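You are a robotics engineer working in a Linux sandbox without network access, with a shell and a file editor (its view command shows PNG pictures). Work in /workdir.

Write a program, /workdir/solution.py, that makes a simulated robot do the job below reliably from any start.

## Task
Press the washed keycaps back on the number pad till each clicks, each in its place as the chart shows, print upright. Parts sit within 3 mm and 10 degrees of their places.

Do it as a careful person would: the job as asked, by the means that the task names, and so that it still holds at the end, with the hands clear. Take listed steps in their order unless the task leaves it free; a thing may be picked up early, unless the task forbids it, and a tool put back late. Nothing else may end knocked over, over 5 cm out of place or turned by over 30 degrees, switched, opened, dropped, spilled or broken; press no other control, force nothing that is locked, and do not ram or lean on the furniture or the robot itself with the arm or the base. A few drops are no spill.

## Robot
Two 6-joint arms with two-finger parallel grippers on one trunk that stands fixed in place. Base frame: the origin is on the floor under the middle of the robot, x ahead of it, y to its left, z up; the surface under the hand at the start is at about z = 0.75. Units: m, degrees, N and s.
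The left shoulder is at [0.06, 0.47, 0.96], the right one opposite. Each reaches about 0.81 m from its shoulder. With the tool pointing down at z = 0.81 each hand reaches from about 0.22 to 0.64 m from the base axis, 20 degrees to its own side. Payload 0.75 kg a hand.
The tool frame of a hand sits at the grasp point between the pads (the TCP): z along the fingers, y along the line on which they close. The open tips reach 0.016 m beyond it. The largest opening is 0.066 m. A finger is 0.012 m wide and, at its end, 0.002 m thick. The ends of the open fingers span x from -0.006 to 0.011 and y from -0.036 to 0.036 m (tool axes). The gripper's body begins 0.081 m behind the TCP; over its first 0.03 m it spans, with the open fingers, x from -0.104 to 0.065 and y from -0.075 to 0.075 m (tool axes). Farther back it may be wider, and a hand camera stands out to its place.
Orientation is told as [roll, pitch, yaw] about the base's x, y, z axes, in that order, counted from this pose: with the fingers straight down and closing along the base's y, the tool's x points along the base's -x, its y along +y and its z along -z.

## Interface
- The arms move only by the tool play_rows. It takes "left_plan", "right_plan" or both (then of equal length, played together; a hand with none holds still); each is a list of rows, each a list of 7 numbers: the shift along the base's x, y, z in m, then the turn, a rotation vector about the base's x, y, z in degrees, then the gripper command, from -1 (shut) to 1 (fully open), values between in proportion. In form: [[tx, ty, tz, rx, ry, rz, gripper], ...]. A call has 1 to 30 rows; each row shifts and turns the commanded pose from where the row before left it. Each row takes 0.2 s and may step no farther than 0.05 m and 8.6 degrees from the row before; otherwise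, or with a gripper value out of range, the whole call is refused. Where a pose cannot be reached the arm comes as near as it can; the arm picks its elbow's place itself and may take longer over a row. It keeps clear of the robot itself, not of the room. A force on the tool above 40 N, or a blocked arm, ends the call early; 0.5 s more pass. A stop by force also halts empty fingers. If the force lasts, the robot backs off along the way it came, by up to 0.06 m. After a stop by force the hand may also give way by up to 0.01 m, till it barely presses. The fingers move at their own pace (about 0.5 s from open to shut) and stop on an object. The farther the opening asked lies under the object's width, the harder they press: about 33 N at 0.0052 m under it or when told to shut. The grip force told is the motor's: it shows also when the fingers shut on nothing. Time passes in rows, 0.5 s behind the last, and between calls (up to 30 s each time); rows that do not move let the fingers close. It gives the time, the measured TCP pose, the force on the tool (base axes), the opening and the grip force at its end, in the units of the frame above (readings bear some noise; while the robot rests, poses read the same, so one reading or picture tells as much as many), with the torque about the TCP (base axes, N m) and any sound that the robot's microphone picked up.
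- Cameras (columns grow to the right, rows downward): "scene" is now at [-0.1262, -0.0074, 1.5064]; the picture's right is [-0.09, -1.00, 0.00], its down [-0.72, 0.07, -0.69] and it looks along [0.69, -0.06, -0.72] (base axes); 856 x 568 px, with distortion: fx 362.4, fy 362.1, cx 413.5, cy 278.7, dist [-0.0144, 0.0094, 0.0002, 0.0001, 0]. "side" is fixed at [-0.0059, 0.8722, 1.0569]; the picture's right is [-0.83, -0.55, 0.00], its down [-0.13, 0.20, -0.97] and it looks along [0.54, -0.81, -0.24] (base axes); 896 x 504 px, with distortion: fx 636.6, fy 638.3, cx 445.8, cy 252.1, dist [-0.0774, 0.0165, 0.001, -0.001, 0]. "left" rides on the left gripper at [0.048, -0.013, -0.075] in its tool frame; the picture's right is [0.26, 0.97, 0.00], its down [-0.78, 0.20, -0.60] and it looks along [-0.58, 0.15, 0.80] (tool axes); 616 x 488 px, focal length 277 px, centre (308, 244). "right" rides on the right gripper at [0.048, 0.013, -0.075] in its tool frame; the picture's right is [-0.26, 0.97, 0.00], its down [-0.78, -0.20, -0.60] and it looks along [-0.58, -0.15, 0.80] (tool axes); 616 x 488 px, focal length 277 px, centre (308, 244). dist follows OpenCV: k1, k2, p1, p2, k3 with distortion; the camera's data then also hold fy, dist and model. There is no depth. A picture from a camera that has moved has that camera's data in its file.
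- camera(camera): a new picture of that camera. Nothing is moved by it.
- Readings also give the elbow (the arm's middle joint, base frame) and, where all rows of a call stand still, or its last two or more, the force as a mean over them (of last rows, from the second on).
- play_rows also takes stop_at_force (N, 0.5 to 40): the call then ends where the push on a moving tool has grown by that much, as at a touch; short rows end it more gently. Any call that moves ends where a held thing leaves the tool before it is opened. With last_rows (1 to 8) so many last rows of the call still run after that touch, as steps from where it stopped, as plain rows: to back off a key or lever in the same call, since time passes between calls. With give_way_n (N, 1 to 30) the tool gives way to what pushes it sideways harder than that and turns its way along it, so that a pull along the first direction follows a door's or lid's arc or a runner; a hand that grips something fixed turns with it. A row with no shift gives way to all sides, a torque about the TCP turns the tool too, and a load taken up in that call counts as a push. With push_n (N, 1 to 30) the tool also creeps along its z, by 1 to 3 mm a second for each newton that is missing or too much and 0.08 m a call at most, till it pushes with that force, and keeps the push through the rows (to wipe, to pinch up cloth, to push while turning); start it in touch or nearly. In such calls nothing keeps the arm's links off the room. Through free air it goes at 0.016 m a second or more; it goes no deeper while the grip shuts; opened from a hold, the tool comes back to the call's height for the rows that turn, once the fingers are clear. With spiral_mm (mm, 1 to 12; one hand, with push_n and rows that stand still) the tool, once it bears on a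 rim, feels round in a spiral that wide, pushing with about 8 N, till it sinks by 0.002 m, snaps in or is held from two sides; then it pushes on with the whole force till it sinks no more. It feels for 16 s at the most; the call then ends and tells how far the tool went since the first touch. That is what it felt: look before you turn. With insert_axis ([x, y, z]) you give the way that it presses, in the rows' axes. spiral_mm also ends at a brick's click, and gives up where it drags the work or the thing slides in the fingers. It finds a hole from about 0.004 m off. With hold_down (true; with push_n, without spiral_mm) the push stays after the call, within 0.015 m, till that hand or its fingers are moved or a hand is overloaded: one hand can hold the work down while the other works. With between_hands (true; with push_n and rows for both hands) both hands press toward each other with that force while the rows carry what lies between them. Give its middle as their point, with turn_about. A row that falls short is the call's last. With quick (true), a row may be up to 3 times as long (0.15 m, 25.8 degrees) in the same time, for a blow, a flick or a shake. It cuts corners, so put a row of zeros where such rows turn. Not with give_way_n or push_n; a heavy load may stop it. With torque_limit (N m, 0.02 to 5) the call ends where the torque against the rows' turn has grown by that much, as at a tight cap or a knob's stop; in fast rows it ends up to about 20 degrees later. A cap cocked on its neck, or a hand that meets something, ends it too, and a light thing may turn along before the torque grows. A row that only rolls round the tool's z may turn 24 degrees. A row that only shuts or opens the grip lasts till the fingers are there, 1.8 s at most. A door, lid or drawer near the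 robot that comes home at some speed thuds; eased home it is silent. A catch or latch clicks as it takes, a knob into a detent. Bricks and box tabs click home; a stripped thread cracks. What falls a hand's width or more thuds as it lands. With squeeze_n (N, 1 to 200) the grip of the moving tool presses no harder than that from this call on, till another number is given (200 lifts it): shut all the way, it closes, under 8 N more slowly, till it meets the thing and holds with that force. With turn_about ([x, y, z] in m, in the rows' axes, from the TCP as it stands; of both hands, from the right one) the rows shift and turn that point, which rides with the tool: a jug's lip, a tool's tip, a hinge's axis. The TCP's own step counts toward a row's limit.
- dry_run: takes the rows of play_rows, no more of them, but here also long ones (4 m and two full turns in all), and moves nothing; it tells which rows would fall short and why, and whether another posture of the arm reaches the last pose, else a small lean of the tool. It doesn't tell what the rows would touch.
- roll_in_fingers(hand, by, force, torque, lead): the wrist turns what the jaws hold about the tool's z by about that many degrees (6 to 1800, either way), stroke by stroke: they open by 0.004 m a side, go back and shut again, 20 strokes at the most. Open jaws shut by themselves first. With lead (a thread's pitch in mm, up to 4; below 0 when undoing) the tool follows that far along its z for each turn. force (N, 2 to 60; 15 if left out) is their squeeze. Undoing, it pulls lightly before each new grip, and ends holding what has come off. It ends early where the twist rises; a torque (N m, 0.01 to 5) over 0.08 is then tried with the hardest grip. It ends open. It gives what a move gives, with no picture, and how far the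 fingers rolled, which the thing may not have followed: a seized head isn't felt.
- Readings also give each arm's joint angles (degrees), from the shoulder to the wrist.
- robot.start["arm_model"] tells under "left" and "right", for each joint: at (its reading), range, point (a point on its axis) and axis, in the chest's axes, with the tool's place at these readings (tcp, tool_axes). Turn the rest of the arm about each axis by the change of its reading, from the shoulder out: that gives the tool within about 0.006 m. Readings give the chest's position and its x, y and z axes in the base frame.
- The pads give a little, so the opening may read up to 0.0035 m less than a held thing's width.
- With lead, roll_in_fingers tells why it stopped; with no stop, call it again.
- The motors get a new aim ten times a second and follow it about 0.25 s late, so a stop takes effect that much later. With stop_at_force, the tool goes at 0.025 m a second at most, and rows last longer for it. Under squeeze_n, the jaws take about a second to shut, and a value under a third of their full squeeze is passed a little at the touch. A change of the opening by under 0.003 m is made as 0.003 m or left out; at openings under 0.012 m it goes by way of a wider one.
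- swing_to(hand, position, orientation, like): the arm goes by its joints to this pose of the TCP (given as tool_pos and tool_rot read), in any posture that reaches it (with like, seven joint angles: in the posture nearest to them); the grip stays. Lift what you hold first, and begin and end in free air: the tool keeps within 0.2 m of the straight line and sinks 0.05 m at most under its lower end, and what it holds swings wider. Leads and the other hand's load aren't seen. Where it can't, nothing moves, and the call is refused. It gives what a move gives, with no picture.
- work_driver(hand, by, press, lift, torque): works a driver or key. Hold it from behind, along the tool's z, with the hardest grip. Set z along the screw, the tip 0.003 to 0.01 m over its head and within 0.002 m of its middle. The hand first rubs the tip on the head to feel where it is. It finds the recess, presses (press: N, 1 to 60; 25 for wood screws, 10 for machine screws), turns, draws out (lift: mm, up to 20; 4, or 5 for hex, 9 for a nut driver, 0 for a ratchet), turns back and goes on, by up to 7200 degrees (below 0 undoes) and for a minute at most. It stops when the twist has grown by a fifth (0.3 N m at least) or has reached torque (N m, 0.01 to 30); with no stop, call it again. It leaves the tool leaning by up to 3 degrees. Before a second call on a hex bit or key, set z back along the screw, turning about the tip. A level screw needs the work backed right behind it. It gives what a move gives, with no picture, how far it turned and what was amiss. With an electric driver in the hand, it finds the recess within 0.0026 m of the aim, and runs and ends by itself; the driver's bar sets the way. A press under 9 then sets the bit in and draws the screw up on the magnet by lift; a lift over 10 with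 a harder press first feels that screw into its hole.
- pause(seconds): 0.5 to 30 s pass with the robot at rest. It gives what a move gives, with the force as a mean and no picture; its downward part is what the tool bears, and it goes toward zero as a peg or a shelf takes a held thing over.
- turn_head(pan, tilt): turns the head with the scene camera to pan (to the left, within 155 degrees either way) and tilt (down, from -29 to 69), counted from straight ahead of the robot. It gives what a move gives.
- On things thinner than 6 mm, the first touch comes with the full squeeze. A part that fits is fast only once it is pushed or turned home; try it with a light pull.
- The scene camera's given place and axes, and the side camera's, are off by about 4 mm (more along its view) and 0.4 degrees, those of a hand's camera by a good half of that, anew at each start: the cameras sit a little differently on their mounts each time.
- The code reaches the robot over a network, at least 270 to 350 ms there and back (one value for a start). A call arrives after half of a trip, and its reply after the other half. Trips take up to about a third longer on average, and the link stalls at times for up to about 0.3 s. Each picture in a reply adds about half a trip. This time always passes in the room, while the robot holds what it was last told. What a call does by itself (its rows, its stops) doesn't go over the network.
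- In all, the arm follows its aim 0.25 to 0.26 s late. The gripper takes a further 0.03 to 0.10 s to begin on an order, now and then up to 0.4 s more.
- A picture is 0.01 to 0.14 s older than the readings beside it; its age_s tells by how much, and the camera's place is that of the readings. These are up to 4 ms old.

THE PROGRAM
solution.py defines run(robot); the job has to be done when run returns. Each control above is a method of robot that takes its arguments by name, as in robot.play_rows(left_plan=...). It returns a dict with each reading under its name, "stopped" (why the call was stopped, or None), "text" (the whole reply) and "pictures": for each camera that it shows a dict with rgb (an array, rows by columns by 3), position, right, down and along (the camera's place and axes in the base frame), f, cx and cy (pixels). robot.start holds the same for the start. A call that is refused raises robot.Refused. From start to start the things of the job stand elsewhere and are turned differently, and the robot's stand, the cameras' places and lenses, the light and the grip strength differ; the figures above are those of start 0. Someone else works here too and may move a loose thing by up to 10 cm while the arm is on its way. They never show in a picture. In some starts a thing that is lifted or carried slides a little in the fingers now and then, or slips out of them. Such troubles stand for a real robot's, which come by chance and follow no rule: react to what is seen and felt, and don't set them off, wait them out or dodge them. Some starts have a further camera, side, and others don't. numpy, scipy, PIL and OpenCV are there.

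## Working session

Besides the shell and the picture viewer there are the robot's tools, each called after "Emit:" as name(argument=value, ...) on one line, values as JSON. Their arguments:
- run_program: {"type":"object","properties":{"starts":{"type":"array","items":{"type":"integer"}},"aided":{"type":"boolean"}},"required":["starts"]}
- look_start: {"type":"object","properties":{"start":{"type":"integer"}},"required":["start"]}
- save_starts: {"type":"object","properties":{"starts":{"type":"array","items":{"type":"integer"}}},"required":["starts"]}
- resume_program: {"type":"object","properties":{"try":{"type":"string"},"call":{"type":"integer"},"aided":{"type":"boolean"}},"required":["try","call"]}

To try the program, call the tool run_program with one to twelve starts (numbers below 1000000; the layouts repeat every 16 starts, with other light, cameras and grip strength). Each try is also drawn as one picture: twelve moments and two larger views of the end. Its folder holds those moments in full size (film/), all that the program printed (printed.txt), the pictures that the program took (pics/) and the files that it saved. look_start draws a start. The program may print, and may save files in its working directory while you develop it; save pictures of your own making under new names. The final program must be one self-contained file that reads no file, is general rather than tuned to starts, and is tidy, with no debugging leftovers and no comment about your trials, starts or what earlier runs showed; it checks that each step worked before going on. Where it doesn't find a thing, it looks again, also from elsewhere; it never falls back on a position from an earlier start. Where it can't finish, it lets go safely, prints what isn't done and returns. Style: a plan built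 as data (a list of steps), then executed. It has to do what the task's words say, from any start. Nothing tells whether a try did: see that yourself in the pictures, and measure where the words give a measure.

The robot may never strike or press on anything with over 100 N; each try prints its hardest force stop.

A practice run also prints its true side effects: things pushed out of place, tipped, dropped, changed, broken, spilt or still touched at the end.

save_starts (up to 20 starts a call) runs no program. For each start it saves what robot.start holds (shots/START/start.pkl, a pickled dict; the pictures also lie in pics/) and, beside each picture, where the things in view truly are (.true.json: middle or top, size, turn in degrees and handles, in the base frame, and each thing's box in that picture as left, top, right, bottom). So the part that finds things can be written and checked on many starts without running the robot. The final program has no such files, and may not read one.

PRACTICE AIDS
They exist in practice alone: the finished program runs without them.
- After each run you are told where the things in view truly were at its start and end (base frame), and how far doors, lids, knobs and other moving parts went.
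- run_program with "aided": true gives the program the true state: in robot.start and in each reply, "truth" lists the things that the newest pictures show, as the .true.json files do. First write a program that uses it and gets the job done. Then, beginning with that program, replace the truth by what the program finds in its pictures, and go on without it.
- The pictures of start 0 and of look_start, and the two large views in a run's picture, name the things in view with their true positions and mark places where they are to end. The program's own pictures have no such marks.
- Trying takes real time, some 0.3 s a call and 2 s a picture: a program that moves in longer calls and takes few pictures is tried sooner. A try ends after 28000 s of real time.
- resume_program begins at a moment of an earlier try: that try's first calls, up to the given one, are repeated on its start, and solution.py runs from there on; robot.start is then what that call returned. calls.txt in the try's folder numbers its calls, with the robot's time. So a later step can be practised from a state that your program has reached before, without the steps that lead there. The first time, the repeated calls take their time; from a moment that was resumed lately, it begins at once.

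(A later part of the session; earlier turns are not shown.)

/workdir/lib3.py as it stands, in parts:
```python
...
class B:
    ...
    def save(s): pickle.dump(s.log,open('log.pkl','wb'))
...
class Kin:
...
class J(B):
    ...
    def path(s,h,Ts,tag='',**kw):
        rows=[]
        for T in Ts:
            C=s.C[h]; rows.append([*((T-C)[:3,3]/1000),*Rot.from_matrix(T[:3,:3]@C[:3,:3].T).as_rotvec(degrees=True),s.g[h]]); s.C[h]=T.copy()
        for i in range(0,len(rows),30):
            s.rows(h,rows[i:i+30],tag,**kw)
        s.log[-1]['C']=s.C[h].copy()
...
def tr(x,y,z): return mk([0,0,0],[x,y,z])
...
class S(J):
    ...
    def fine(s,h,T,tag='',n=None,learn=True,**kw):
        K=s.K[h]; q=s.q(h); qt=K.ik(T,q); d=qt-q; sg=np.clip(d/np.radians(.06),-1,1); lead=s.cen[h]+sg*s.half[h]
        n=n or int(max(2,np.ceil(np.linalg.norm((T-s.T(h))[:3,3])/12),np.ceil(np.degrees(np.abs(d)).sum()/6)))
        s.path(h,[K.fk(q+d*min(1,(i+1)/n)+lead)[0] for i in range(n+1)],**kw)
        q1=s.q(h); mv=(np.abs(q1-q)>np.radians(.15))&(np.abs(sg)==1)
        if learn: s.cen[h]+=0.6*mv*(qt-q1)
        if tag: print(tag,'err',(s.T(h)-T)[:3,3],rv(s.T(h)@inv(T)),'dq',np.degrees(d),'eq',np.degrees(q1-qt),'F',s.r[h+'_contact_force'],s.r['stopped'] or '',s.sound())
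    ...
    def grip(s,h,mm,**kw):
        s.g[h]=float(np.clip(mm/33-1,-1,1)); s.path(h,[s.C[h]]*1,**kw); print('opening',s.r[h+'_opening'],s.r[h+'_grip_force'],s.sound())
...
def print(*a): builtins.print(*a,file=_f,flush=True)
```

View /workdir/start0/pics/000_scene.png

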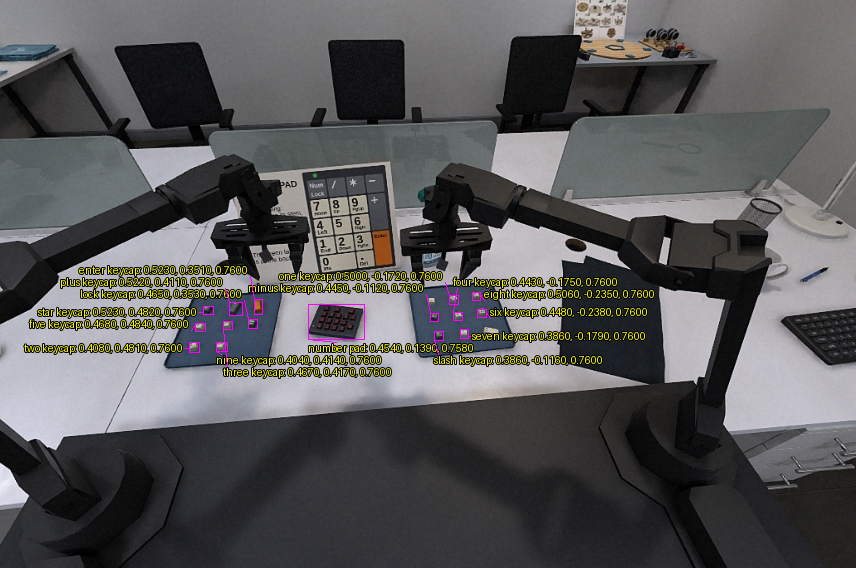

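```bash
cd /workdir && ls runs runs/008_start0 runs/008_start0/pics && cat runs/008_start0/dbg.txt | tail -50 && cat runs/008_start0/calls.txt | tail -50 | cut -c1-150
```

```text
runs:
002_start0
003_start0
004_start16
005_start0
006_start0
007_start0
008_start0

runs/008_start0:
calls.txt
dbg.txt
film
film.png
log.pkl
pics
printed.txt
solution.py

runs/008_start0/pics:
000_left.json
000_left.png
000_right.json
000_right.png
000_scene.json
000_scene.png
000_side.json
000_side.png
008_left.json
008_left.png
010_left.json
010_left.png
012_left.json
012_left.png
015_left.json
015_left.png
017_left.json
017_left.png
022_left.json
022_left.png
025_left.json
025_left.png
027_left.json
027_left.png
030_left.json
030_left.png
031_right.json
031_right.png
034_left.json
034_left.png
035_right.json
035_right.png
037_left.json
037_left.png
038_right.json
038_right.png
041_left.json
041_left.png
042_right.json
042_right.png
044_left.json
044_left.png
045_right.json
045_right.png
048_left.json
048_left.png
049_right.json
049_right.png
051_left.json
051_left.png
052_right.json
052_right.png
055_left.json
055_left.png
056_right.json
056_right.png
058_left.json
058_left.png
059_right.json
059_right.png
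061_left.json
061_left.png
063_right.json
063_right.png
065_left.json
065_left.png
066_right.json
066_right.png
068_left.json
068_left.png
069_right.json
069_right.png
073_right.json
073_right.png
076_right.json
076_right.png
077_left.json
077_left.png
mount left [-0.02  0.17 -0.27 -0.11  2.17  0.71] 0.13
mount right [-0.12 -0.12  0.12  4.5   1.97 -1.03] 0.11
opening 0.032 0.2 
hover err [ 1.41 -0.31  0.5 ] [ 0.01 -0.1  -0.1 ] dq [ -0.16   7.91   3.49   0.09 -12.03  -0.1 ] eq [ 0.02  0.09 -0.29 -0.03  0.11 -0.06] F [1.0, -0.6, 2.7]  
cap [466.29 418.18 767.56] [ 0.12 -0.05 -0.19] 0.13421103516757482
near err [1.24 0.64 0.25] [-0.11 -0.15  0.09] dq [-0.11  1.23  0.81 -0.16 -1.98 -0.09] eq [-0.16  0.05 -0.15  0.13 -0.05 -0.15] F [0.9, -0.6, 2.3]  
cap [466.59 418.3  767.31] [ 0.3  -0.12  0.15] 0.17143203626275152
down err [-0.47 -0.36 -0.89] [ 0.21 -0.05 -0.25] dq [ 0.23  1.59  0.3  -0.4  -1.77  0.77] eq [ 0.16  0.05  0.14 -0.31 -0.22  0.13] F [-1.1, -0.3, 1.3]  
open in hand [4.35 1.35 8.7 ] [ 0.2  -0.07  0.02] 0.15
opening 0.0167 16.1 
shut in hand [ 4.65 -0.32  6.75] [ 0.2  -0.07  2.39] 0.22
lift err [ 0.5 -1.   2.4] [-0.3  -0.02  0.  ] dq [-0.   -5.12 -0.89  0.07  6.01 -0.1 ] eq [-0.01 -0.23 -0.2   0.38  0.36 -0.26] F [-0.5, 0.2, -4.3]  
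lifted in hand [ 4.65 -0.3   6.74] [ 0.2  -0.07  2.65] 0.21
over err [-1.63 -0.9  -2.93] [ 0.19  0.29 -0.05] dq [ 33.24  19.04 -38.23   0.58  19.1  193.3 ] eq [ 0.17  0.35 -0.07  0.05  0.06  0.1 ] F [-7.1, 5.6, 0.3]  
over err [-0.23  0.6  -2.73] [ 0.38  0.23 -0.05] dq [-0.17  1.31  1.02 -0.04 -2.67 -0.12] eq [ 0.02  0.43 -0.26 -0.15  0.26  0.03] F [0.9, -1.7, 2.5]  
   pad 3 0.0 [459.93 119.01 772.7 ] [  2.74   1.21 -12.22] REL [-11.95  15.98  31.17] [-2.25 -1.23 -1.83]
to 26 err [-0.24  0.93 -1.08] [ 0.23 -0.25  0.39] dq [  1.35   6.35 -11.06  -1.4    6.88   3.6 ] eq [ 0.06 -0.13  0.47 -0.33 -0.36  0.57] F [-7.0, 6.8, 1.1]  
   pad 3 0.21 [478.79 115.43 776.14] [18.01 13.02 -8.42] REL [-25.48   6.21  21.75] [-13.67 -13.56  -3.06]
to 20 err [-33.63  25.5   -3.03] [-0.92  0.07 -0.01] dq [  0.45  19.67 -34.38  -3.61  33.47   2.93] eq [ 0.2  -1.25  2.68  0.32 -1.96  0.02] F [-0.9, 0.2, 0.6]  
   pad 4 0.09 [479.14 113.92 772.55] [ -0.94   1.71 -12.84] REL [-33.8   14.92  10.54] [16.57 13.22  4.5 ]
to 20 err [ 6.    7.13 -4.89] [0.69 0.63 0.65] dq [ -2.94 -15.07  25.89   6.95 -30.75  -7.3 ] eq [-0.9   1.31 -1.61 -0.14  1.23 -0.17] F [11.1, -6.7, -3.5]  
   pad 4 0.06 [481.88 111.56 771.95] [  0.37   2.15 -14.38] REL [ 1.21 10.77 16.21] [-0.77  0.17  2.19]
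to 17 err [-2.12 -4.84  2.12] [-0.1  -0.02 -0.48] dq [ 1.29  1.28 -2.73 -0.75  1.61 -0.69] eq [ 0.48  0.25 -0.92  0.06  0.59  0.  ] F [-9.0, 8.4, 1.1]  
   pad 6 0.06 [477.6   92.91 771.91] [ -0.01   1.29 -14.42] REL [-1.15 13.83 18.94] [ 0.18  0.86 -0.44]
to 16 err [-1.48 -3.55  2.62] [-0.38 -0.25 -0.38] dq [-0.48 -0.18  0.98 -0.06 -0.72 -0.  ] eq [ 0.32 -0.3   0.07  0.13 -0.2  -0.09] F [10.4, -10.0, -1.3]  
   pad 6 0.06 [477.24  92.74 772.79] [  0.75   0.93 -14.49] REL [-0.43 15.72 17.61] [-0.83  0.83 -0.29]
to 15 err [-0.75 -0.06  2.02] [0.12 0.02 0.12] dq [-0.32  0.37 -0.01 -0.13  0.08  0.09] eq [ 0.08 -0.23  0.06 -0.07  0.26  0.22] F [-9.4, 6.1, 1.5]  
   pad 7 0.21 [476.36  93.1  772.06] [ -0.06   1.77 -13.9 ] REL [ 0.11 18.84 16.8 ] [ 0.48  0.48 -0.34]
to 14 err [-0.71 -0.47  2.82] [-0.07  0.08  0.02] dq [-0.08  0.3  -0.    0.07 -0.39 -0.22] eq [ 0.05 -0.29  0.02  0.11  0.28  0.04] F [-1.8, 3.1, 7.9]  
   pad 7 0.26 [476.48  93.07 771.99] [ -0.23   1.88 -13.92] REL [ 0.05 18.37 16.7 ] [ 0.48  0.4  -0.43]
to 13 err [-0.67 -0.58  3.62] [-0.1  -0.02  0.02] dq [-0.04  0.36  0.04 -0.11 -0.41 -0.04] eq [ 0.07 -0.42  0.12  0.07  0.22  0.07] F [-1.1, -0.4, 10.6]  
   pad 7 0.33 [476.58  93.1  771.84] [ -0.31   1.79 -13.96] REL [ 0.03 18.21 16.62] [ 0.54  0.4  -0.39]
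to 12 err [ 0.06 -0.99  4.22] [-0.26 -0.18 -0.08] dq [-0.06  0.5  -0.07 -0.07 -0.34 -0.07] eq [ 0.05 -0.46  0.07  0.08  0.09 -0.05] F [-4.4, 2.8, 7.2]  
   pad 7 0.38 [477.31  92.59 771.82] [ -0.37   1.81 -14.33] REL [ 0.   18.34 16.26] [ 0.48  0.19 -0.12]
to 11 err [ 0.2  -1.01  4.82] [-0.16 -0.21 -0.08] dq [-0.04  0.53 -0.02 -0.08 -0.21  0.05] eq [ 0.07 -0.43 -0.1  -0.02  0.27  0.  ] F [-5.2, 4.0, 7.2]  
   pad 7 0.39 [477.44  92.58 771.89] [ -0.37   1.79 -14.37] REL [-0.01 18.37 15.78] [ 0.59  0.21 -0.07]
to 10 err [ 0.53 -0.92  4.82] [-0.28 -0.28 -0.08] dq [-0.07  0.51  0.15  0.02 -0.39 -0.  ] eq [ 0.02 -0.52  0.07  0.03  0.06 -0.06] F [3.3, -2.8, 12.4]  
   pad 7 0.46 [477.64  92.67 771.83] [ -0.43   1.94 -14.3 ] REL [ 0.09 18.37 14.87] [ 0.55 -0.03 -0.15]
to 9 err [ 0.57 -1.03  5.82] [-0.28 -0.28 -0.08] dq [-0.02  0.59 -0.02 -0.03 -0.18  0.06] eq [ 0.03 -0.57 -0.02  0.03  0.2  -0.05] F [-4.2, 3.5, 9.1]  
   pad 7 0.48 [477.65  92.58 771.92] [ -0.18   1.86 -14.34] REL [ 0.1  18.43 14.78] [ 0.3   0.02 -0.12]
to 8 err [ 0.61 -1.04  6.72] [-0.22 -0.4  -0.18] dq [-0.03  0.65  0.07 -0.03 -0.33  0.05] eq [ 0.07 -0.69  0.04 -0.1   0.21 -0.07] F [-2.4, 2.7, 12.5]  
   pad 7 0.49 [477.65  92.62 771.91] [ -0.23   1.76 -14.41] REL [ 0.13 18.41 14.66] [ 0.43  0.02 -0.14]
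to 7 err [ 0.64 -1.05  7.72] [-0.22 -0.4   0.12] dq [-0.07  0.77  0.01  0.1  -0.34  0.07] eq [ 0.07 -0.77 -0.   -0.1   0.32  0.22] F [-9.8, 8.6, 9.6]  
   pad 7 0.52 [477.66  92.63 771.73] [ -0.52   1.97 -14.37] REL [ 0.1  18.31 14.86] [ 0.74 -0.15  0.13]
to 6 err [ 0.78 -1.06  8.81] [-0.48 -0.22  0.12] dq [-0.07  0.85  0.05  0.1  -0.45 -0.22] eq [-0.05 -0.86 -0.03  0.22  0.42  0.02] F [-9.1, 8.7, 11.1]  
opening 0.0245 0.0 
up err [ 0.5 -0.8 -0.6] [-0.12 -0.07 -0.1 ] dq [ 0.   -1.52 -0.93 -0.02  2.45  0.07] eq [ 0.01  0.19 -0.25  0.05 -0.07 -0.1 ] F [2.1, -1.5, -4.0]  
15 29.9 s play_rows
16 33.0 s play_rows
17 34.5 s play_rows
18 34.9 s camera
19 37.4 s play_rows
20 37.7 s camera
21 42.2 s play_rows
22 42.5 s camera
23 46.7 s play_rows
24 47.1 s camera
25 47.6 s camera
26 49.3 s play_rows
27 49.6 s camera
28 50.2 s camera
29 51.8 s play_rows
30 52.1 s camera
31 52.6 s camera
32 54.2 s play_rows
33 54.6 s camera
34 55.1 s camera
35 56.7 s play_rows
36 57.1 s camera
37 57.6 s camera
38 59.2 s play_rows
39 59.6 s camera
40 60.1 s camera
41 61.8 s play_rows
42 62.1 s camera
43 62.7 s camera
44 64.3 s play_rows
45 64.6 s camera
46 65.1 s camera
47 66.7 s play_rows
48 67.1 s camera
49 67.6 s camera
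50 69.2 s play_rows
51 69.6 s camera
52 70.1 s camera
53 71.7 s play_rows
54 72.0 s camera
55 72.6 s camera
56 74.2 s play_rows
57 74.5 s camera
58 75.1 s camera
59 76.7 s play_rows
60 79.5 s play_rows
61 79.9 s camera
62 81.5 s play_rows
63 81.8 s camera
64 82.3 s camera
```

```bash
cd /workdir && ls runs/003_start0/pics | head -80; ls runs/004_start16/pics; ls v; cat mont.py
```

```text
000_left.json
000_left.png
000_right.json
000_right.png
000_scene.json
000_scene.png
000_side.json
000_side.png
007_left.json
007_left.png
020_left.json
020_left.png
033_left.json
033_left.png
046_left.json
046_left.png
049_left.json
049_left.png
051_left.json
051_left.png
054_left.json
054_left.png
056_left.json
056_left.png
059_left.json
059_left.png
061_left.json
061_left.png
064_left.json
064_left.png
066_left.json
066_left.png
069_left.json
069_left.png
071_left.json
071_left.png
074_left.json
074_left.png
076_left.json
076_left.png
080_left.json
080_left.png
083_left.json
083_left.png
087_left.json
087_left.png
091_left.json
091_left.png
095_left.json
095_left.png
099_left.json
099_left.png
102_left.json
102_left.png
106_left.json
106_left.png
111_left.json
111_left.png
115_left.json
115_left.png
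118_left.json
118_left.png
122_left.json
122_left.png
125_left.json
125_left.png
129_left.json
129_left.png
132_left.json
132_left.png
136_left.json
136_left.png
139_right.json
139_right.png
143_right.json
143_right.png
146_right.json
146_right.png
150_right.json
150_right.png
000_left.json
000_left.png
000_right.json
000_right.png
000_scene.json
000_scene.png
000_side.json
000_side.png
007_left.json
007_left.png
008_right.json
008_right.png
012_left.json
012_left.png
013_right.json
013_right.png
017_left.json
017_left.png
018_right.json
018_right.png
021_left.json
021_left.png
022_right.json
022_right.png
026_left.json
026_left.png
027_right.json
027_right.png
031_left.json
031_left.png
032_right.json
032_right.png
037_left.json
037_left.png
039_left.json
039_left.png
047_left.json
047_left.png
054_left.json
054_left.png
061_left.json
061_left.png
069_left.json
069_left.png
076_left.json
076_left.png
083_left.json
083_left.png
091_left.json
091_left.png
098_left.json
098_left.png
106_left.json
106_left.png
116_left.json
116_left.png
118_left.json
118_left.png
125_left.json
125_left.png
132_left.json
132_left.png
139_left.json
139_left.png
146_left.json
146_left.png
153_left.json
153_left.png
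159_left.json
159_left.png
166_left.json
166_left.png
173_left.json
173_left.png
180_left.json
180_left.png
a.png
b.png
m0.png
m1.png
m2.png
m3.png
import sys,cv2,numpy as np
def mont(files,out,cols=3,crop=None,scale=1,label=True):
    ims=[]
    for f in files:
        im=cv2.imread(f) if isinstance(f,str) else f
        if crop: im=im[crop[1]:crop[3],crop[0]:crop[2]]
        if scale!=1: im=cv2.resize(im,None,fx=scale,fy=scale,interpolation=cv2.INTER_CUBIC if scale>1 else cv2.INTER_AREA)
        im=im.copy()
        if label and isinstance(f,str): cv2.putText(im,f.split('/')[-1][:-4],(3,12),0,0.45,(0,255,255),1)
        ims.append(im)
    h=max(i.shape[0] for i in ims); w=max(i.shape[1] for i in ims)
    rows=(len(ims)+cols-1)//cols
    M=np.zeros((rows*h,cols*w,3),np.uint8)
    for k,i in enumerate(ims): M[k//cols*h:k//cols*h+i.shape[0],k%cols*w:k%cols*w+i.shape[1]]=i
    cv2.imwrite(out,M)
if __name__=='__main__':
    import argparse
    a=argparse.ArgumentParser(); a.add_argument('f',nargs='+'); a.add_argument('-o',default='v/a.png'); a.add_argument('-c',type=int,default=3); a.add_argument('-s',type=float,default=1); a.add_argument('-k',type=int,nargs=4)
    a=a.parse_args(); mont(a.f,a.o,a.c,a.k,a.s)
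```

```bash
cd /workdir && python3 - <<'E'
import pickle,cv2,numpy as np
ims=[]
for s in range(16):
    d=pickle.load(open(f'shots/{s}/start.pkl','rb'))
    p=d['pictures']['side']['rgb']
    ims.append(p)
from PIL import Image
Image.fromarray(np.vstack([np.hstack(ims[i:i+2]) for i in (0,2)])).save('v/a.png')
E
```

```text
(no output)
```

View /workdir/v/a.png

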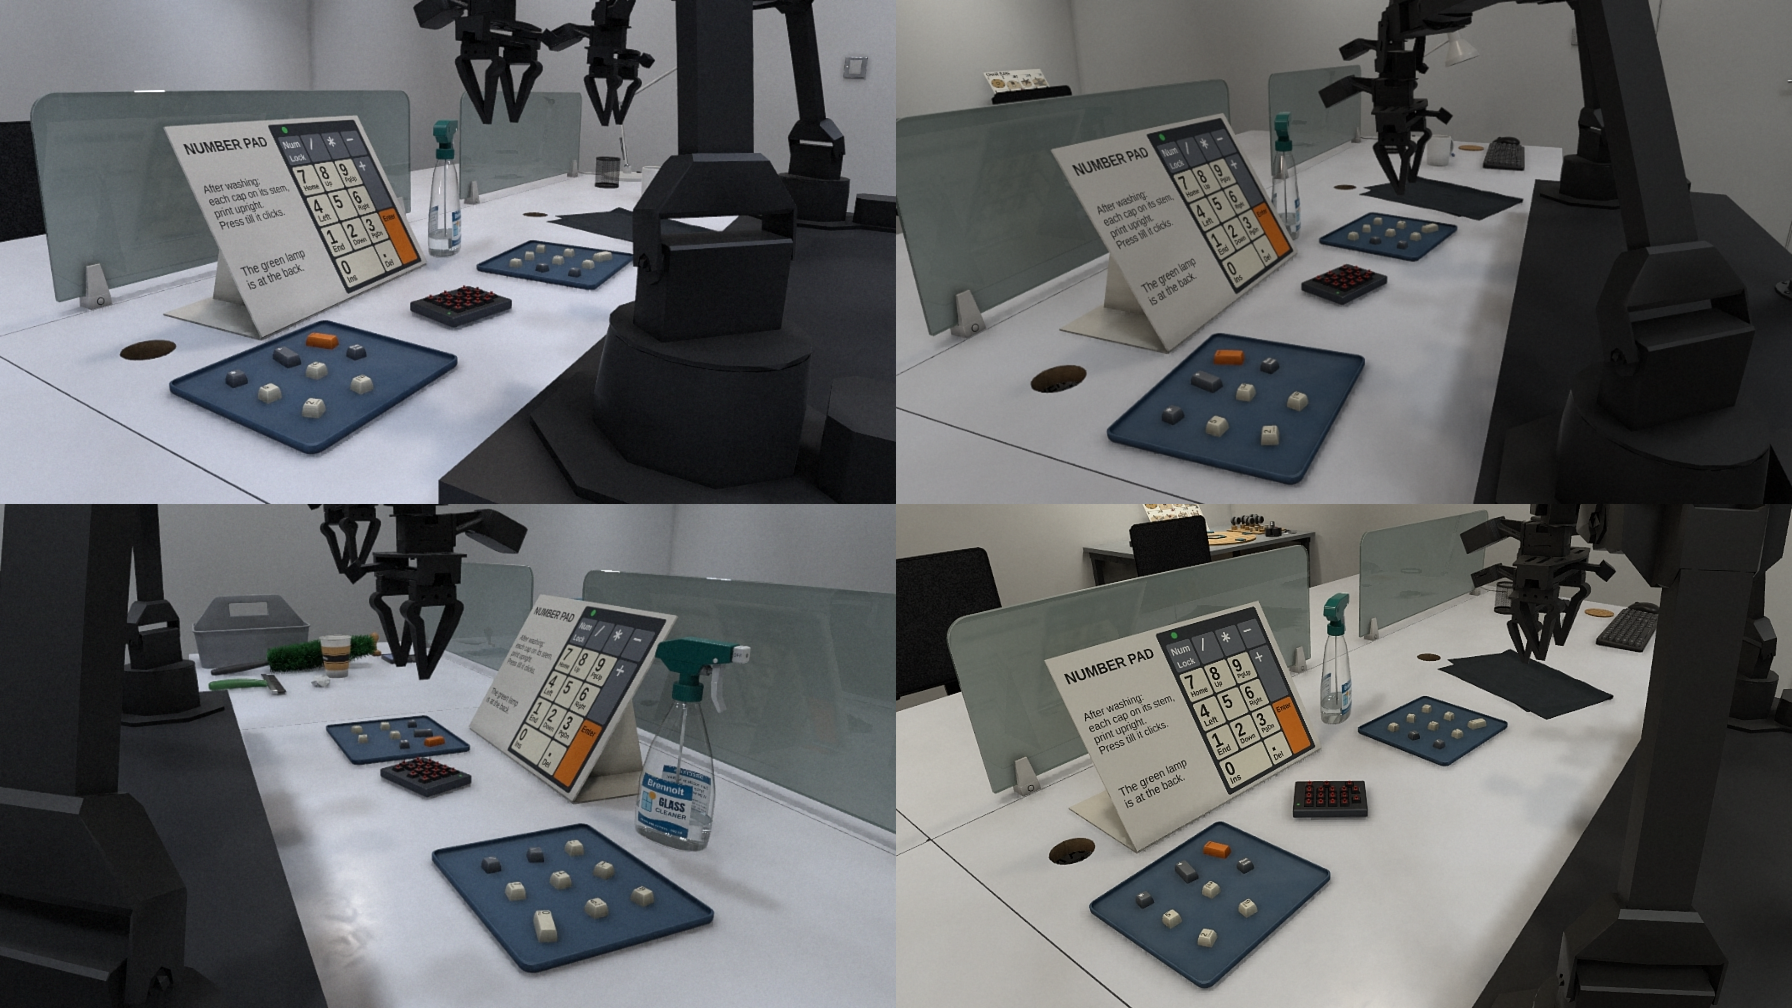

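```bash
cd /workdir && tail -12 runs/008_start0/calls.txt; head -5 runs/008_start0/calls.txt; python3 - <<'E'
import pickle,numpy as np
L=pickle.load(open('runs/008_start0/log.pkl','rb'))
mv=[l for l in L if l['kind']=='move']
print(mv[-1]['r']['text']); print(mv[-1]['C']); print(mv[-3]['r']['text'])
print(L[-1]['truth'])
E
```

```text
53 71.7 s play_rows
54 72.0 s camera
55 72.6 s camera
56 74.2 s play_rows
57 74.5 s camera
58 75.1 s camera
59 76.7 s play_rows
60 79.5 s play_rows
61 79.9 s camera
62 81.5 s play_rows
63 81.8 s camera
64 82.3 s camera
1 2.7 s swing_to
2 7.8 s play_rows
3 10.3 s swing_to
4 11.6 s play_rows
5 13.8 s play_rows
time: 81.5
left_tool_pos: [0.4888, 0.093, 0.8128]
left_tool_rot: [2.0, 0.9, 73.1]
left_contact_force: [2.1, -1.5, -4.0]
left_moment: [-0.07, -0.11, 0.04]
left_opening: 0.0245
left_grip_force: 0.1
left_joint angles: [40.8, 56.4, 0.0, 45.9, 1.7, 79.1, 113.5]
left_elbow: [0.2739, 0.285, 1.0772]
right_tool_pos: [0.4246, 0.0717, 0.7952]
right_tool_rot: [-0.3, -51.9, 60.1]
right_contact_force: [0.3, -0.1, 0.0]
right_moment: [0.03, -0.01, -0.03]
right_opening: 0.066
right_grip_force: 0.1
right_joint angles: [54.9, 49.2, 0.0, 80.6, 112.8, 4.1, -116.1]
right_elbow: [0.2131, -0.2519, 1.1111]
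left joints allow a turn about the tool's z of: [280.0, -60.0]
chest position: [0.0003, 0.0, 0.9599]
chest axes: [[1.0, 0.0, 0.0], [0.0, 1.0, 0.0], [0.0, 0.0, 1.0]]
head pan, tilt: [-5.2, 46.3]
[[-2.88973737e-01 -9.57337016e-01  1.32901027e-04  4.94431746e+02]
 [-9.56728656e-01  2.88785149e-01 -3.56849566e-02  8.76534208e+01]
 [ 3.41241500e-02 -1.04391655e-02 -9.99363080e-01  8.40662643e+02]
 [ 0.00000000e+00  0.00000000e+00  0.00000000e+00  1.00000000e+00]]
time: 76.7
left_tool_pos: [0.4887, 0.0941, 0.7931]
left_tool_rot: [1.9, 0.6, 73.1]
left_contact_force: [-9.1, 8.7, 11.1]
left_moment: [-0.03, -0.03, 0.03]
left_opening: 0.0167
left_grip_force: 15.3
left_joint angles: [40.8, 57.8, 0.0, 47.1, 1.4, 76.6, 113.5]
left_elbow: [0.2759, 0.2838, 1.07]
right_tool_pos: [0.4245, 0.0719, 0.7952]
right_tool_rot: [-0.3, -51.9, 60.1]
right_contact_force: [-0.2, 1.0, 0.2]
right_moment: [-0.02, 0.01, 0.01]
right_opening: 0.066
right_grip_force: 0.0
right_joint angles: [54.9, 49.2, 0.0, 80.6, 112.8, 4.1, -116.1]
right_elbow: [0.2131, -0.2519, 1.1111]
left joints allow a turn about the tool's z of: [280.0, -60.0]
chest position: [0.0001, 0.0, 0.9599]
chest axes: [[1.0, 0.0, 0.0003], [0.0, 1.0, 0.0], [-0.0003, 0.0, 1.0]]
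head pan, tilt: [-5.2, 46.3]
[{'name': 'number pad', 'centre': [0.47, 0.056, 0.758], 'size': [0.092, 0.119, 0.017], 'yaw': -13.0, 'tilt': 0, 'foot_top_z': [0.75, 0.767]}, {'name': 'lock keycap', 'centre': [0.465, 0.353, 0.76], 'size': [0.018, 0.018, 0.012], 'yaw': -102.0, 'tilt': 0, 'foot_top_z': [0.754, 0.766]}, {'name': 'slash keycap', 'centre': [0.386, -0.116, 0.76], 'size': [0.018, 0.018, 0.012], 'yaw': -88.0, 'tilt': 0, 'foot_top_z': [0.754, 0.766]}, {'name': 'star keycap', 'centre': [0.523, 0.482, 0.76], 'size': [0.018, 0.018, 0.012], 'yaw': -101.0, 'tilt': 0, 'foot_top_z': [0.754, 0.766]}, {'name': 'minus keycap', 'centre': [0.445, -0.112, 0.76], 'size': [0.018, 0.018, 0.012], 'yaw': -17.0, 'tilt': 0, 'foot_top_z': [0.754, 0.766]}, {'name': 'seven keycap', 'centre': [0.386, -0.179, 0.76], 'size': [0.018, 0.018, 0.012], 'yaw': -97.0, 'tilt': 0, 'foot_top_z': [0.754, 0.766]}, {'name': 'eight keycap', 'centre': [0.506, -0.235, 0.76], 'size': [0.018, 0.018, 0.012], 'yaw': -77.0, 'tilt': 0, 'foot_top_z': [0.754, 0.766]}, {'name': 'nine keycap', 'centre': [0.404, 0.414, 0.76], 'size': [0.018, 0.018, 0.012], 'yaw': 168.0, 'tilt': 0, 'foot_top_z': [0.754, 0.766]}, {'name': 'plus keycap', 'centre': [0.522, 0.41, 0.76], 'size': [0.018, 0.037, 0.012], 'yaw': -104.0, 'tilt': 0, 'foot_top_z': [0.754, 0.766]}, {'name': 'four keycap', 'centre': [0.443, -0.175, 0.76], 'size': [0.018, 0.018, 0.012], 'yaw': -86.0, 'tilt': 0, 'foot_top_z': [0.754, 0.766]}, {'name': 'five keycap', 'centre': [0.468, 0.484, 0.76], 'size': [0.018, 0.018, 0.012], 'yaw': -96.0, 'tilt': 0, 'foot_top_z': [0.754, 0.766]}, {'name': 'six keycap', 'centre': [0.448, -0.238, 0.76], 'size': [0.018, 0.018, 0.012], 'yaw': 4.0, 'tilt': 0, 'foot_top_z': [0.754, 0.766]}, {'name': 'one keycap', 'centre': [0.5, -0.172, 0.76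], 'size': [0.018, 0.018, 0.012], 'yaw': -65.0, 'tilt': 0, 'foot_top_z': [0.754, 0.766]}, {'name': 'two keycap', 'centre': [0.408, 0.481, 0.76], 'size': [0.018, 0.018, 0.012], 'yaw': -68.0, 'tilt': 0, 'foot_top_z': [0.754, 0.766]}, {'name': 'three keycap', 'centre': [0.487, 0.087, 0.779], 'size': [0.018, 0.018, 0.012], 'yaw': -15.0, 'tilt': 0, 'foot_top_z': [0.773, 0.785]}, {'name': 'enter keycap', 'centre': [0.523, 0.351, 0.76], 'size': [0.018, 0.037, 0.012], 'yaw': -75.0, 'tilt': 0, 'foot_top_z': [0.754, 0.766]}]
```

```bash
cd /workdir && python3 mont.py runs/008_start0/pics/{069_right,073_right,076_right,077_left}.png -c 2 -s 1.3 -o v/a.png
```

```text
(no output)
```

View /workdir/v/a.png

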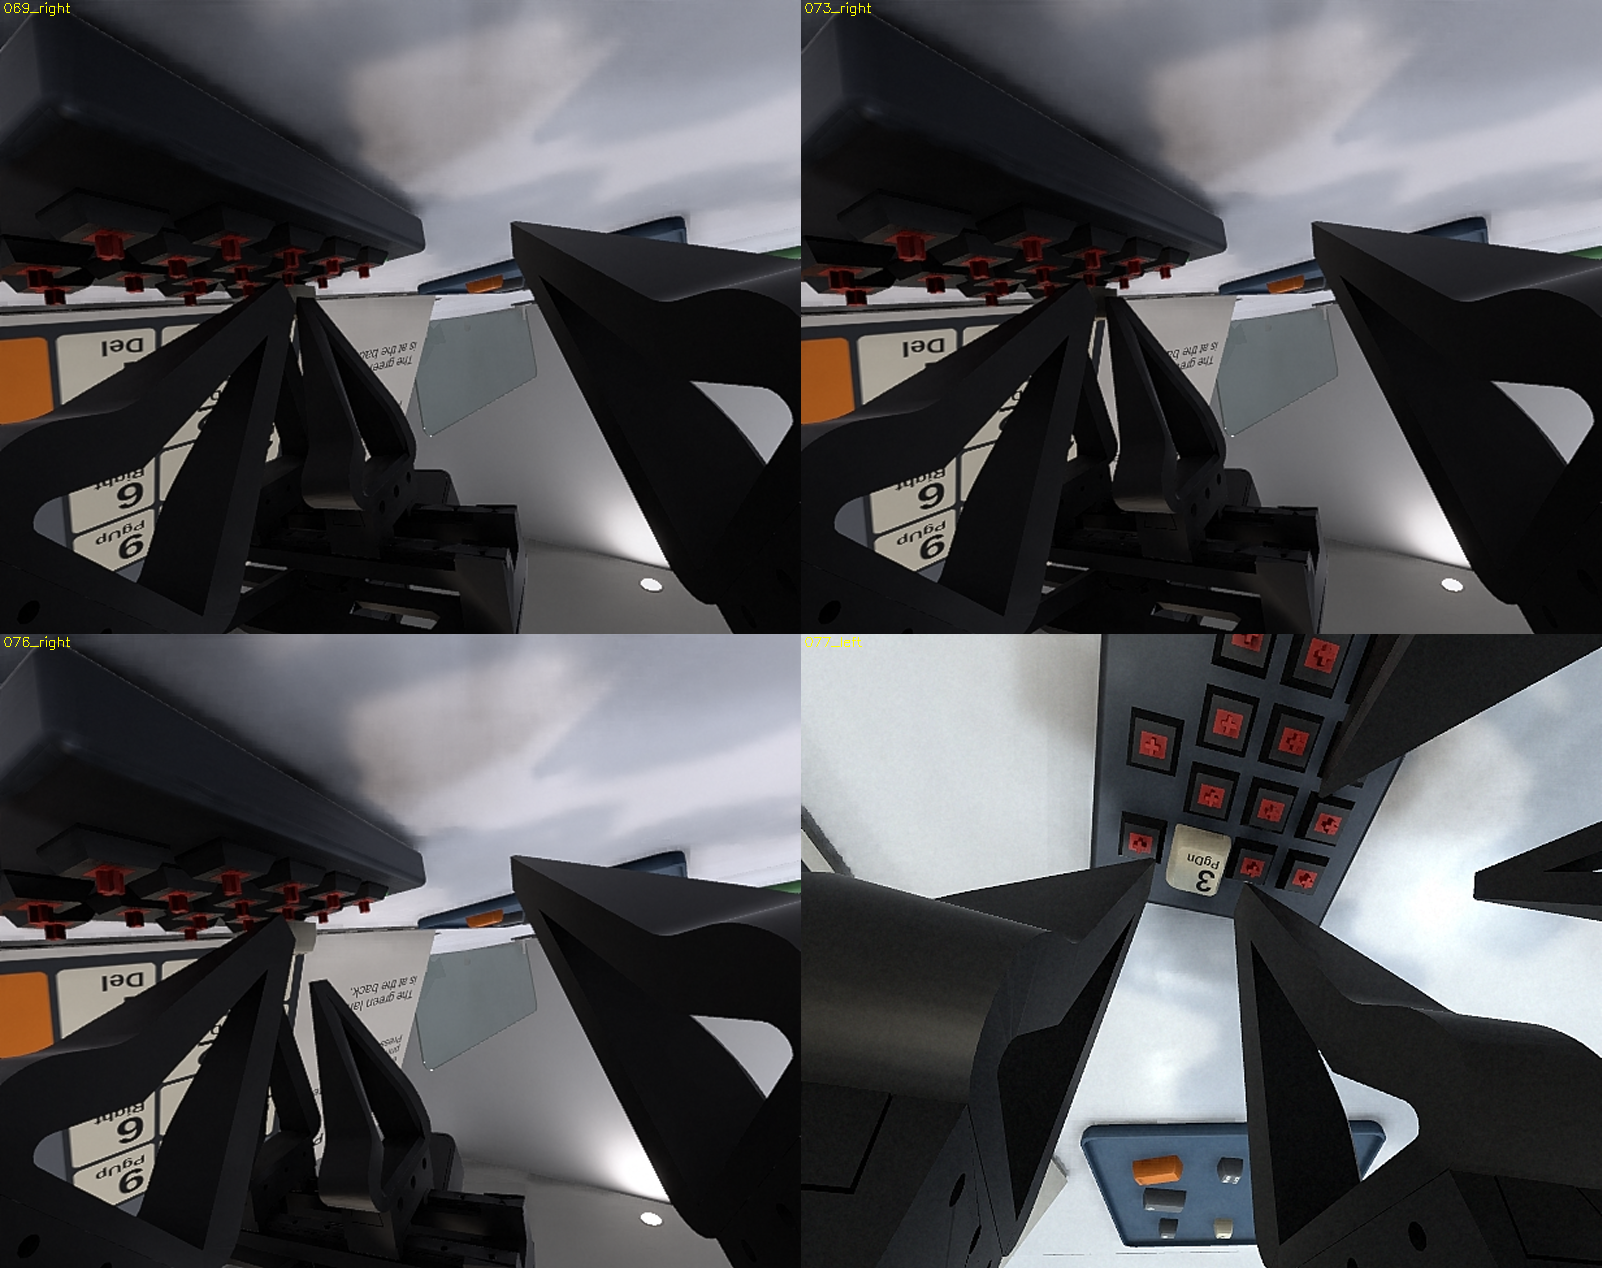

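```bash
cd /workdir && cat > solution.py <<'E'
import numpy as np
def run(robot):
    def go(dz,g=-1,n=1,rest=2,**kw):
        r=robot.play_rows(left_plan=[[0,0,dz/1000/n,0,0,0,g]]*n+[[0,0,0,0,0,0,g]]*rest,**kw)
        extra=[l for l in r['text'].split('\n') if not l.startswith(('time','left_','right_','chest','head','left joints'))]
        print(dz,r['left_tool_pos'],r['left_contact_force'],r['stopped'],extra,[k for k in r if not k.startswith(('left_','right_'))] if extra else '',[(t['centre'],t['tilt']) for t in r.get('truth',[]) if t['name'].startswith('three')])
        return r
    go(0,squeeze_n=200)
    go(-10,n=3)
    for i in range(16):
        r=go(-2)
        if r['stopped'] or r['left_contact_force'][2]>30: break
    go(40,n=4)
    robot.camera(camera='left'); robot.camera(camera='right')
E
```

```text
(no output)
```

Emit:
resume_program(try="008_start0", call=62, aided=true)

```text
start 0: the program ran to its end; ended at 111 s after 21 calls; force stops 0; side effects: none; picture: runs/009_start0/film.png
truly, at the start (base frame, m): number pad middle [0.454, 0.139, 0.758], turned -14.0 degrees; lock keycap middle [0.465, 0.353, 0.76], turned -102.0 degrees; slash keycap middle [0.386, -0.116, 0.76], turned -88.0 degrees; star keycap middle [0.523, 0.482, 0.76], turned -101.0 degrees; minus keycap middle [0.445, -0.112, 0.76], turned -17.0 degrees; seven keycap middle [0.386, -0.179, 0.76], turned -97.0 degrees; eight keycap middle [0.506, -0.235, 0.76], turned -77.0 degrees; nine keycap middle [0.404, 0.414, 0.76], turned 168.0 degrees; plus keycap middle [0.522, 0.411, 0.76], turned -104.0 degrees; four keycap middle [0.443, -0.175, 0.76], turned -86.0 degrees; five keycap middle [0.468, 0.484, 0.76], turned -96.0 degrees; six keycap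 middle [0.448, -0.238, 0.76], turned 4.0 degrees; one keycap middle [0.5, -0.172, 0.76], turned -65.0 degrees; two keycap middle [0.408, 0.481, 0.76], turned -68.0 degrees; three keycap middle [0.467, 0.417, 0.76], turned -177.0 degrees; enter keycap middle [0.523, 0.351, 0.76], turned -75.0 degrees
truly, at the end (base frame, m): number pad middle [0.47, 0.056, 0.758], turned -13.0 degrees; lock keycap middle [0.465, 0.353, 0.76], turned -102.0 degrees; slash keycap middle [0.386, -0.116, 0.76], turned -88.0 degrees; star keycap middle [0.523, 0.482, 0.76], turned -101.0 degrees; minus keycap middle [0.445, -0.112, 0.76], turned -17.0 degrees; seven keycap middle [0.386, -0.179, 0.76], turned -97.0 degrees; eight keycap middle [0.506, -0.235, 0.76], turned -77.0 degrees; nine keycap middle [0.404, 0.414, 0.76], turned 168.0 degrees; plus keycap middle [0.522, 0.41, 0.76], turned -104.0 degrees; four keycap middle [0.443, -0.175, 0.76], turned -86.0 degrees; five keycap middle [0.468, 0.484, 0.76], turned -96.0 degrees; six keycap middle [0.448, -0.238, 0.76], turned 4.0 degrees; one keycap middle [0.5, -0.172, 0.76], turned -65.0 degrees; two keycap middle [0.408, 0.481, 0.76], turned -68.0 degrees; three keycap middle [0.487, 0.087, 0.779], turned -12.0 degrees; enter keycap middle [0.523, 0.351, 0.76], turned -75.0 degrees
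0 [0.4893, 0.0931, 0.8142] [4.5, -4.2, -3.4] None []  [([0.487, 0.087, 0.779], 0)]
-10 [0.4914, 0.0911, 0.8139] [7.9, -6.8, -0.9] None []  [([0.487, 0.087, 0.779], 0)]
-2 [0.4916, 0.0909, 0.8139] [3.9, -4.0, 1.3] None []  [([0.487, 0.087, 0.779], 0)]
-2 [0.4917, 0.0909, 0.8126] [5.6, -5.6, 0.6] None []  [([0.487, 0.087, 0.779], 0)]
-2 [0.4916, 0.0904, 0.8125] [3.0, -3.1, 0.1] None []  [([0.487, 0.087, 0.779], 0)]
-2 [0.4919, 0.0902, 0.8123] [3.1, -2.4, 0.1] None []  [([0.487, 0.087, 0.779], 0)]
-2 [0.4924, 0.0897, 0.8121] [1.6, -1.4, 2.0] None []  [([0.487, 0.087, 0.779], 0)]
-2 [0.4926, 0.0895, 0.8119] [-2.5, 1.6, 1.6] None []  [([0.487, 0.087, 0.779], 0)]
-2 [0.4927, 0.0893, 0.8103] [1.7, -1.3, 1.5] None []  [([0.487, 0.087, 0.779], 0)]
-2 [0.4929, 0.0891, 0.8098] [1.2, -2.0, 1.8] None []  [([0.487, 0.087, 0.779], 0)]
-2 [0.493, 0.0894, 0.8079] [-1.1, 0.5, 1.7] None []  [([0.487, 0.087, 0.779], 0)]
-2 [0.4933, 0.0888, 0.8073] [1.0, -0.8, 1.9] None []  [([0.487, 0.087, 0.779], 0)]
-2 [0.4928, 0.089, 0.8037] [2.0, -1.4, 1.1] None []  [([0.487, 0.087, 0.779], 0)]
-2 [0.4927, 0.0891, 0.8017] [-0.7, 0.6, 1.2] None []  [([0.487, 0.087, 0.779], 0)]
-2 [0.493, 0.089, 0.8007] [-0.9, 1.0, 2.6] None []  [([0.487, 0.087, 0.779], 0)]
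-2 [0.4933, 0.0888, 0.8005] [-1.8, 1.8, 5.3] None []  [([0.487, 0.087, 0.779], 2)]
-2 [0.4936, 0.0888, 0.8002] [-4.1, 4.1, 8.2] None []  [([0.487, 0.087, 0.779], 5)]
-2 [0.4942, 0.0884, 0.7995] [-2.4, 2.3, 7.6] None []  [([0.488, 0.087, 0.779], 9)]
40 [0.4881, 0.0931, 0.8107] [2.7, -2.1, -4.0] None []  [([0.487, 0.087, 0.779], 0)]
```

```bash
cd /workdir && python3 - <<'E'
import pickle,numpy as np
L=pickle.load(open('runs/008_start0/log.pkl','rb'))
for i,l in enumerate(L):
    if l['kind']!='move': continue
    r=l['r']
    extra=[x for x in r['text'].split('\n') if not x.startswith(('time','left_','right_','chest','head','left joints','right joints'))]
    t=[(t['centre'],t['yaw'],t['tilt']) for t in r.get('truth',[]) if t['name'].startswith('three')]
    print(i,r['time'],r['left_tool_pos'],r['left_contact_force'],extra,t)
print(list(r))
E
```

```text
1 7.8 [0.3643, 0.2045, 1.0379] [0.0, 0.2, -0.5] [] [([0.467, 0.417, 0.76], -177.0, 0)]
3 11.6 [0.4651, 0.4127, 0.8728] [-1.4, 0.1, 0.3] [] [([0.467, 0.417, 0.76], -177.0, 0)]
4 13.8 [0.4686, 0.413, 0.8017] [1.0, -0.6, 2.7] [] [([0.467, 0.417, 0.76], -177.0, 0)]
6 15.8 [0.4677, 0.4151, 0.79] [0.9, -0.6, 2.3] [] [([0.467, 0.417, 0.76], -177.0, 0)]
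8 17.8 [0.4663, 0.4142, 0.7766] [-1.1, -0.3, 1.3] [] [([0.467, 0.417, 0.76], -177.0, 0)]
10 20.2 [0.4655, 0.4143, 0.7758] [-0.3, -0.1, 1.9] [] [([0.466, 0.417, 0.761], -176.0, 6)]
12 22.6 [0.466, 0.4133, 0.8182] [-0.5, 0.2, -4.3] [] [([0.466, 0.416, 0.803], -176.0, 6)]
14 29.9 [0.483, 0.1939, 0.8287] [-7.5, 4.8, 0.9] [] [([0.48, 0.189, 0.814], -56.0, 8)]
15 33.0 [0.4571, 0.118, 0.8303] [-7.1, 5.6, 0.3] [] [([0.456, 0.111, 0.816], -16.0, 8)]
16 34.5 [0.4585, 0.1195, 0.8105] [0.9, -1.7, 2.5] [] [([0.457, 0.113, 0.796], -16.0, 8)]
18 37.4 [0.4664, 0.1023, 0.8034] [-7.0, 6.8, 1.1] [] [([0.465, 0.096, 0.789], -14.0, 8)]
20 42.2 [0.457, 0.1178, 0.7914] [-0.9, 0.2, 0.6] [] [([0.453, 0.116, 0.776], -10.0, 16)]
22 46.7 [0.492, 0.1053, 0.7944] [11.1, -6.7, -3.5] [] [([0.49, 0.098, 0.78], -13.0, 6)]
25 49.3 [0.4862, 0.0902, 0.7974] [-9.0, 8.4, 1.1] [] [([0.484, 0.083, 0.783], -16.0, 6)]
28 51.8 [0.4868, 0.0915, 0.7969] [10.4, -10.0, -1.3] [] [([0.485, 0.085, 0.782], -16.0, 6)]
31 54.2 [0.4875, 0.095, 0.7953] [-9.4, 6.1, 1.5] [] [([0.486, 0.088, 0.781], -16.0, 6)]
34 56.7 [0.4875, 0.0946, 0.7951] [-1.8, 3.1, 7.9] [] [([0.486, 0.088, 0.781], -16.0, 6)]
37 59.2 [0.4875, 0.0945, 0.7949] [-1.1, -0.4, 10.6] [] [([0.486, 0.088, 0.781], -16.0, 6)]
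40 61.8 [0.4882, 0.0941, 0.7945] [-4.4, 2.8, 7.2] [] [([0.486, 0.087, 0.78], -16.0, 5)]
43 64.3 [0.4883, 0.0941, 0.7941] [-5.2, 4.0, 7.2] [] [([0.486, 0.087, 0.78], -16.0, 5)]
46 66.7 [0.4886, 0.0942, 0.7931] [3.3, -2.8, 12.4] [] [([0.487, 0.087, 0.779], -16.0, 4)]
49 69.2 [0.4886, 0.0941, 0.7931] [-4.2, 3.5, 9.1] [] [([0.487, 0.087, 0.779], -16.0, 4)]
52 71.7 [0.4886, 0.0941, 0.793] [-2.4, 2.7, 12.5] [] [([0.487, 0.087, 0.779], -16.0, 3)]
55 74.2 [0.4886, 0.0941, 0.793] [-9.8, 8.6, 9.6] [] [([0.487, 0.087, 0.779], -16.0, 3)]
58 76.7 [0.4887, 0.0941, 0.7931] [-9.1, 8.7, 11.1] [] [([0.487, 0.087, 0.779], -16.0, 3)]
59 79.5 [0.4883, 0.0938, 0.7934] [0.7, -0.4, 0.4] [] [([0.487, 0.087, 0.779], -15.0, 0)]
61 81.5 [0.4888, 0.093, 0.8128] [2.1, -1.5, -4.0] [] [([0.487, 0.087, 0.779], -15.0, 0)]
['stopped', 'text', 'time', 'left_tool_pos', 'left_tool_rot', 'left_contact_force', 'left_moment', 'left_opening', 'left_grip_force', 'left_joint angles', 'left_elbow', 'right_tool_pos', 'right_tool_rot', 'right_contact_force', 'right_moment', 'right_opening', 'right_grip_force', 'right_joint angles', 'right_elbow', "left joints allow a turn about the tool's z of", 'chest position', 'chest axes', 'head pan, tilt', 'truth']
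```

```bash
cd /workdir && cat > dev.py <<'E'
import pickle,sys,numpy as np
def build(body,start=0,run=None,idx=None):
    st=pickle.load(open(f'shots/{start}/start.pkl','rb'))
    pre='ARM=%r\nCHEST=%r\n'%(st['arm_model'],st['chest position'])
    open('solution.py','w').write(open('lib3.py').read()+pre+body)
E
cat > body.py <<'E'
class R(S):
    def __init__(s,robot,C):
        s.robot=robot; s.r=robot.start; s.log=[]; s.g={'left':1,'right':1}
        s.K={h:Kin({'arm_model':ARM,'chest position':CHEST},h) for h in('left','right')}; s.C=C
        s.cen={h:np.radians([0,-1,-.65,0,.05,0]) for h in s.K}; s.half={h:np.radians([.18,.85,.45,.2,.2,.2]) for h in s.K}
    def sound(s):
        r=s.r
        return [l for l in r['text'].split('\n') if not l.startswith(('time','left_','right_','chest','head','left joints','right joints'))],[(t['centre'],t['yaw'],t['tilt']) for t in r.get('truth',[]) if t['name'].startswith(('three','number'))]
def run(robot):
    C=np.array([[-2.88973737e-01,-9.57337016e-01,1.32901027e-04,4.94431746e+02],[-9.56728656e-01,2.88785149e-01,-3.56849566e-02,8.76534208e+01],[3.41241500e-02,-1.04391655e-02,-9.99363080e-01,8.40662643e+02],[0,0,0,1]])
    b=R(robot,{'left':C}); h='left'
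    b.grip(h,0,squeeze_n=200)
    T=b.T(h); T[:3,3]=[488.4,93.2,806]
    b.fine(h,T,'a'); T[2,3]=802; b.fine(h,T,'b')
    for f in (4,7,10,14,18,24,30):
        b.path(h,[b.C[h]]*8,push_n=f); print(f,b.T(h)[:3,3],b.r['left_contact_force'],b.r['time'],b.r['stopped'],b.sound())
    b.path(h,[tr(0,0,15*i)@b.C[h] for i in (1,2,3,3,3)]); print(b.T(h)[:3,3],b.sound())
    robot.camera(camera='left'); robot.camera(camera='right')
E
python3 -c "
import dev; dev.build(open('body.py').read())"
```

```text
(no output)
```

Emit:
resume_program(try="008_start0", call=62, aided=true)

```text
start 0: the program ran to its end; ended at 106 s after 13 calls; force stops 0; side effects: pad three is still touched; picture: runs/010_start0/film.png
truly, at the start (base frame, m): number pad middle [0.454, 0.139, 0.758], turned -14.0 degrees; lock keycap middle [0.465, 0.353, 0.76], turned -102.0 degrees; slash keycap middle [0.386, -0.116, 0.76], turned -88.0 degrees; star keycap middle [0.523, 0.482, 0.76], turned -101.0 degrees; minus keycap middle [0.445, -0.112, 0.76], turned -17.0 degrees; seven keycap middle [0.386, -0.179, 0.76], turned -97.0 degrees; eight keycap middle [0.506, -0.235, 0.76], turned -77.0 degrees; nine keycap middle [0.404, 0.414, 0.76], turned 168.0 degrees; plus keycap middle [0.522, 0.411, 0.76], turned -104.0 degrees; four keycap middle [0.443, -0.175, 0.76], turned -86.0 degrees; five keycap middle [0.468, 0.484, 0.76], turned -96.0 degrees; six keycap middle [0.448, -0.238, 0.76], turned 4.0 degrees; one keycap middle [0.5, -0.172, 0.76], turned -65.0 degrees; two keycap middle [0.408, 0.481, 0.76], turned -68.0 degrees; three keycap middle [0.467, 0.417, 0.76], turned -177.0 degrees; enter keycap middle [0.523, 0.351, 0.76], turned -75.0 degrees
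truly, at the end (base frame, m): number pad middle [0.458, 0.06, 0.758], turned -4.0 degrees; lock keycap middle [0.465, 0.353, 0.76], turned -102.0 degrees; slash keycap middle [0.386, -0.116, 0.76], turned -88.0 degrees; star keycap middle [0.523, 0.482, 0.76], turned -101.0 degrees; minus keycap middle [0.445, -0.112, 0.76], turned -17.0 degrees; seven keycap middle [0.386, -0.179, 0.76], turned -97.0 degrees; nine keycap middle [0.404, 0.414, 0.76], turned 168.0 degrees; plus keycap middle [0.522, 0.41, 0.76], turned -104.0 degrees; five keycap middle [0.468, 0.484, 0.76], turned -96.0 degrees; one keycap middle [0.5, -0.172, 0.76], turned -65.0 degrees; two keycap middle [0.408, 0.481, 0.76], turned -68.0 degrees; three keycap middle [0.478, 0.094, 0.779], turned -3.0 degrees; enter keycap middle [0.523, 0.351, 0.76], turned -75.0 degrees; zero keycap middle [0.385, -0.247, 0.76], turned -109.0 degrees; dot keycap middle [0.497, -0.112, 0.76], turned -94.0 degrees; key chart middle [0.717, 0.178, 0.883], turned -85.0 degrees
```

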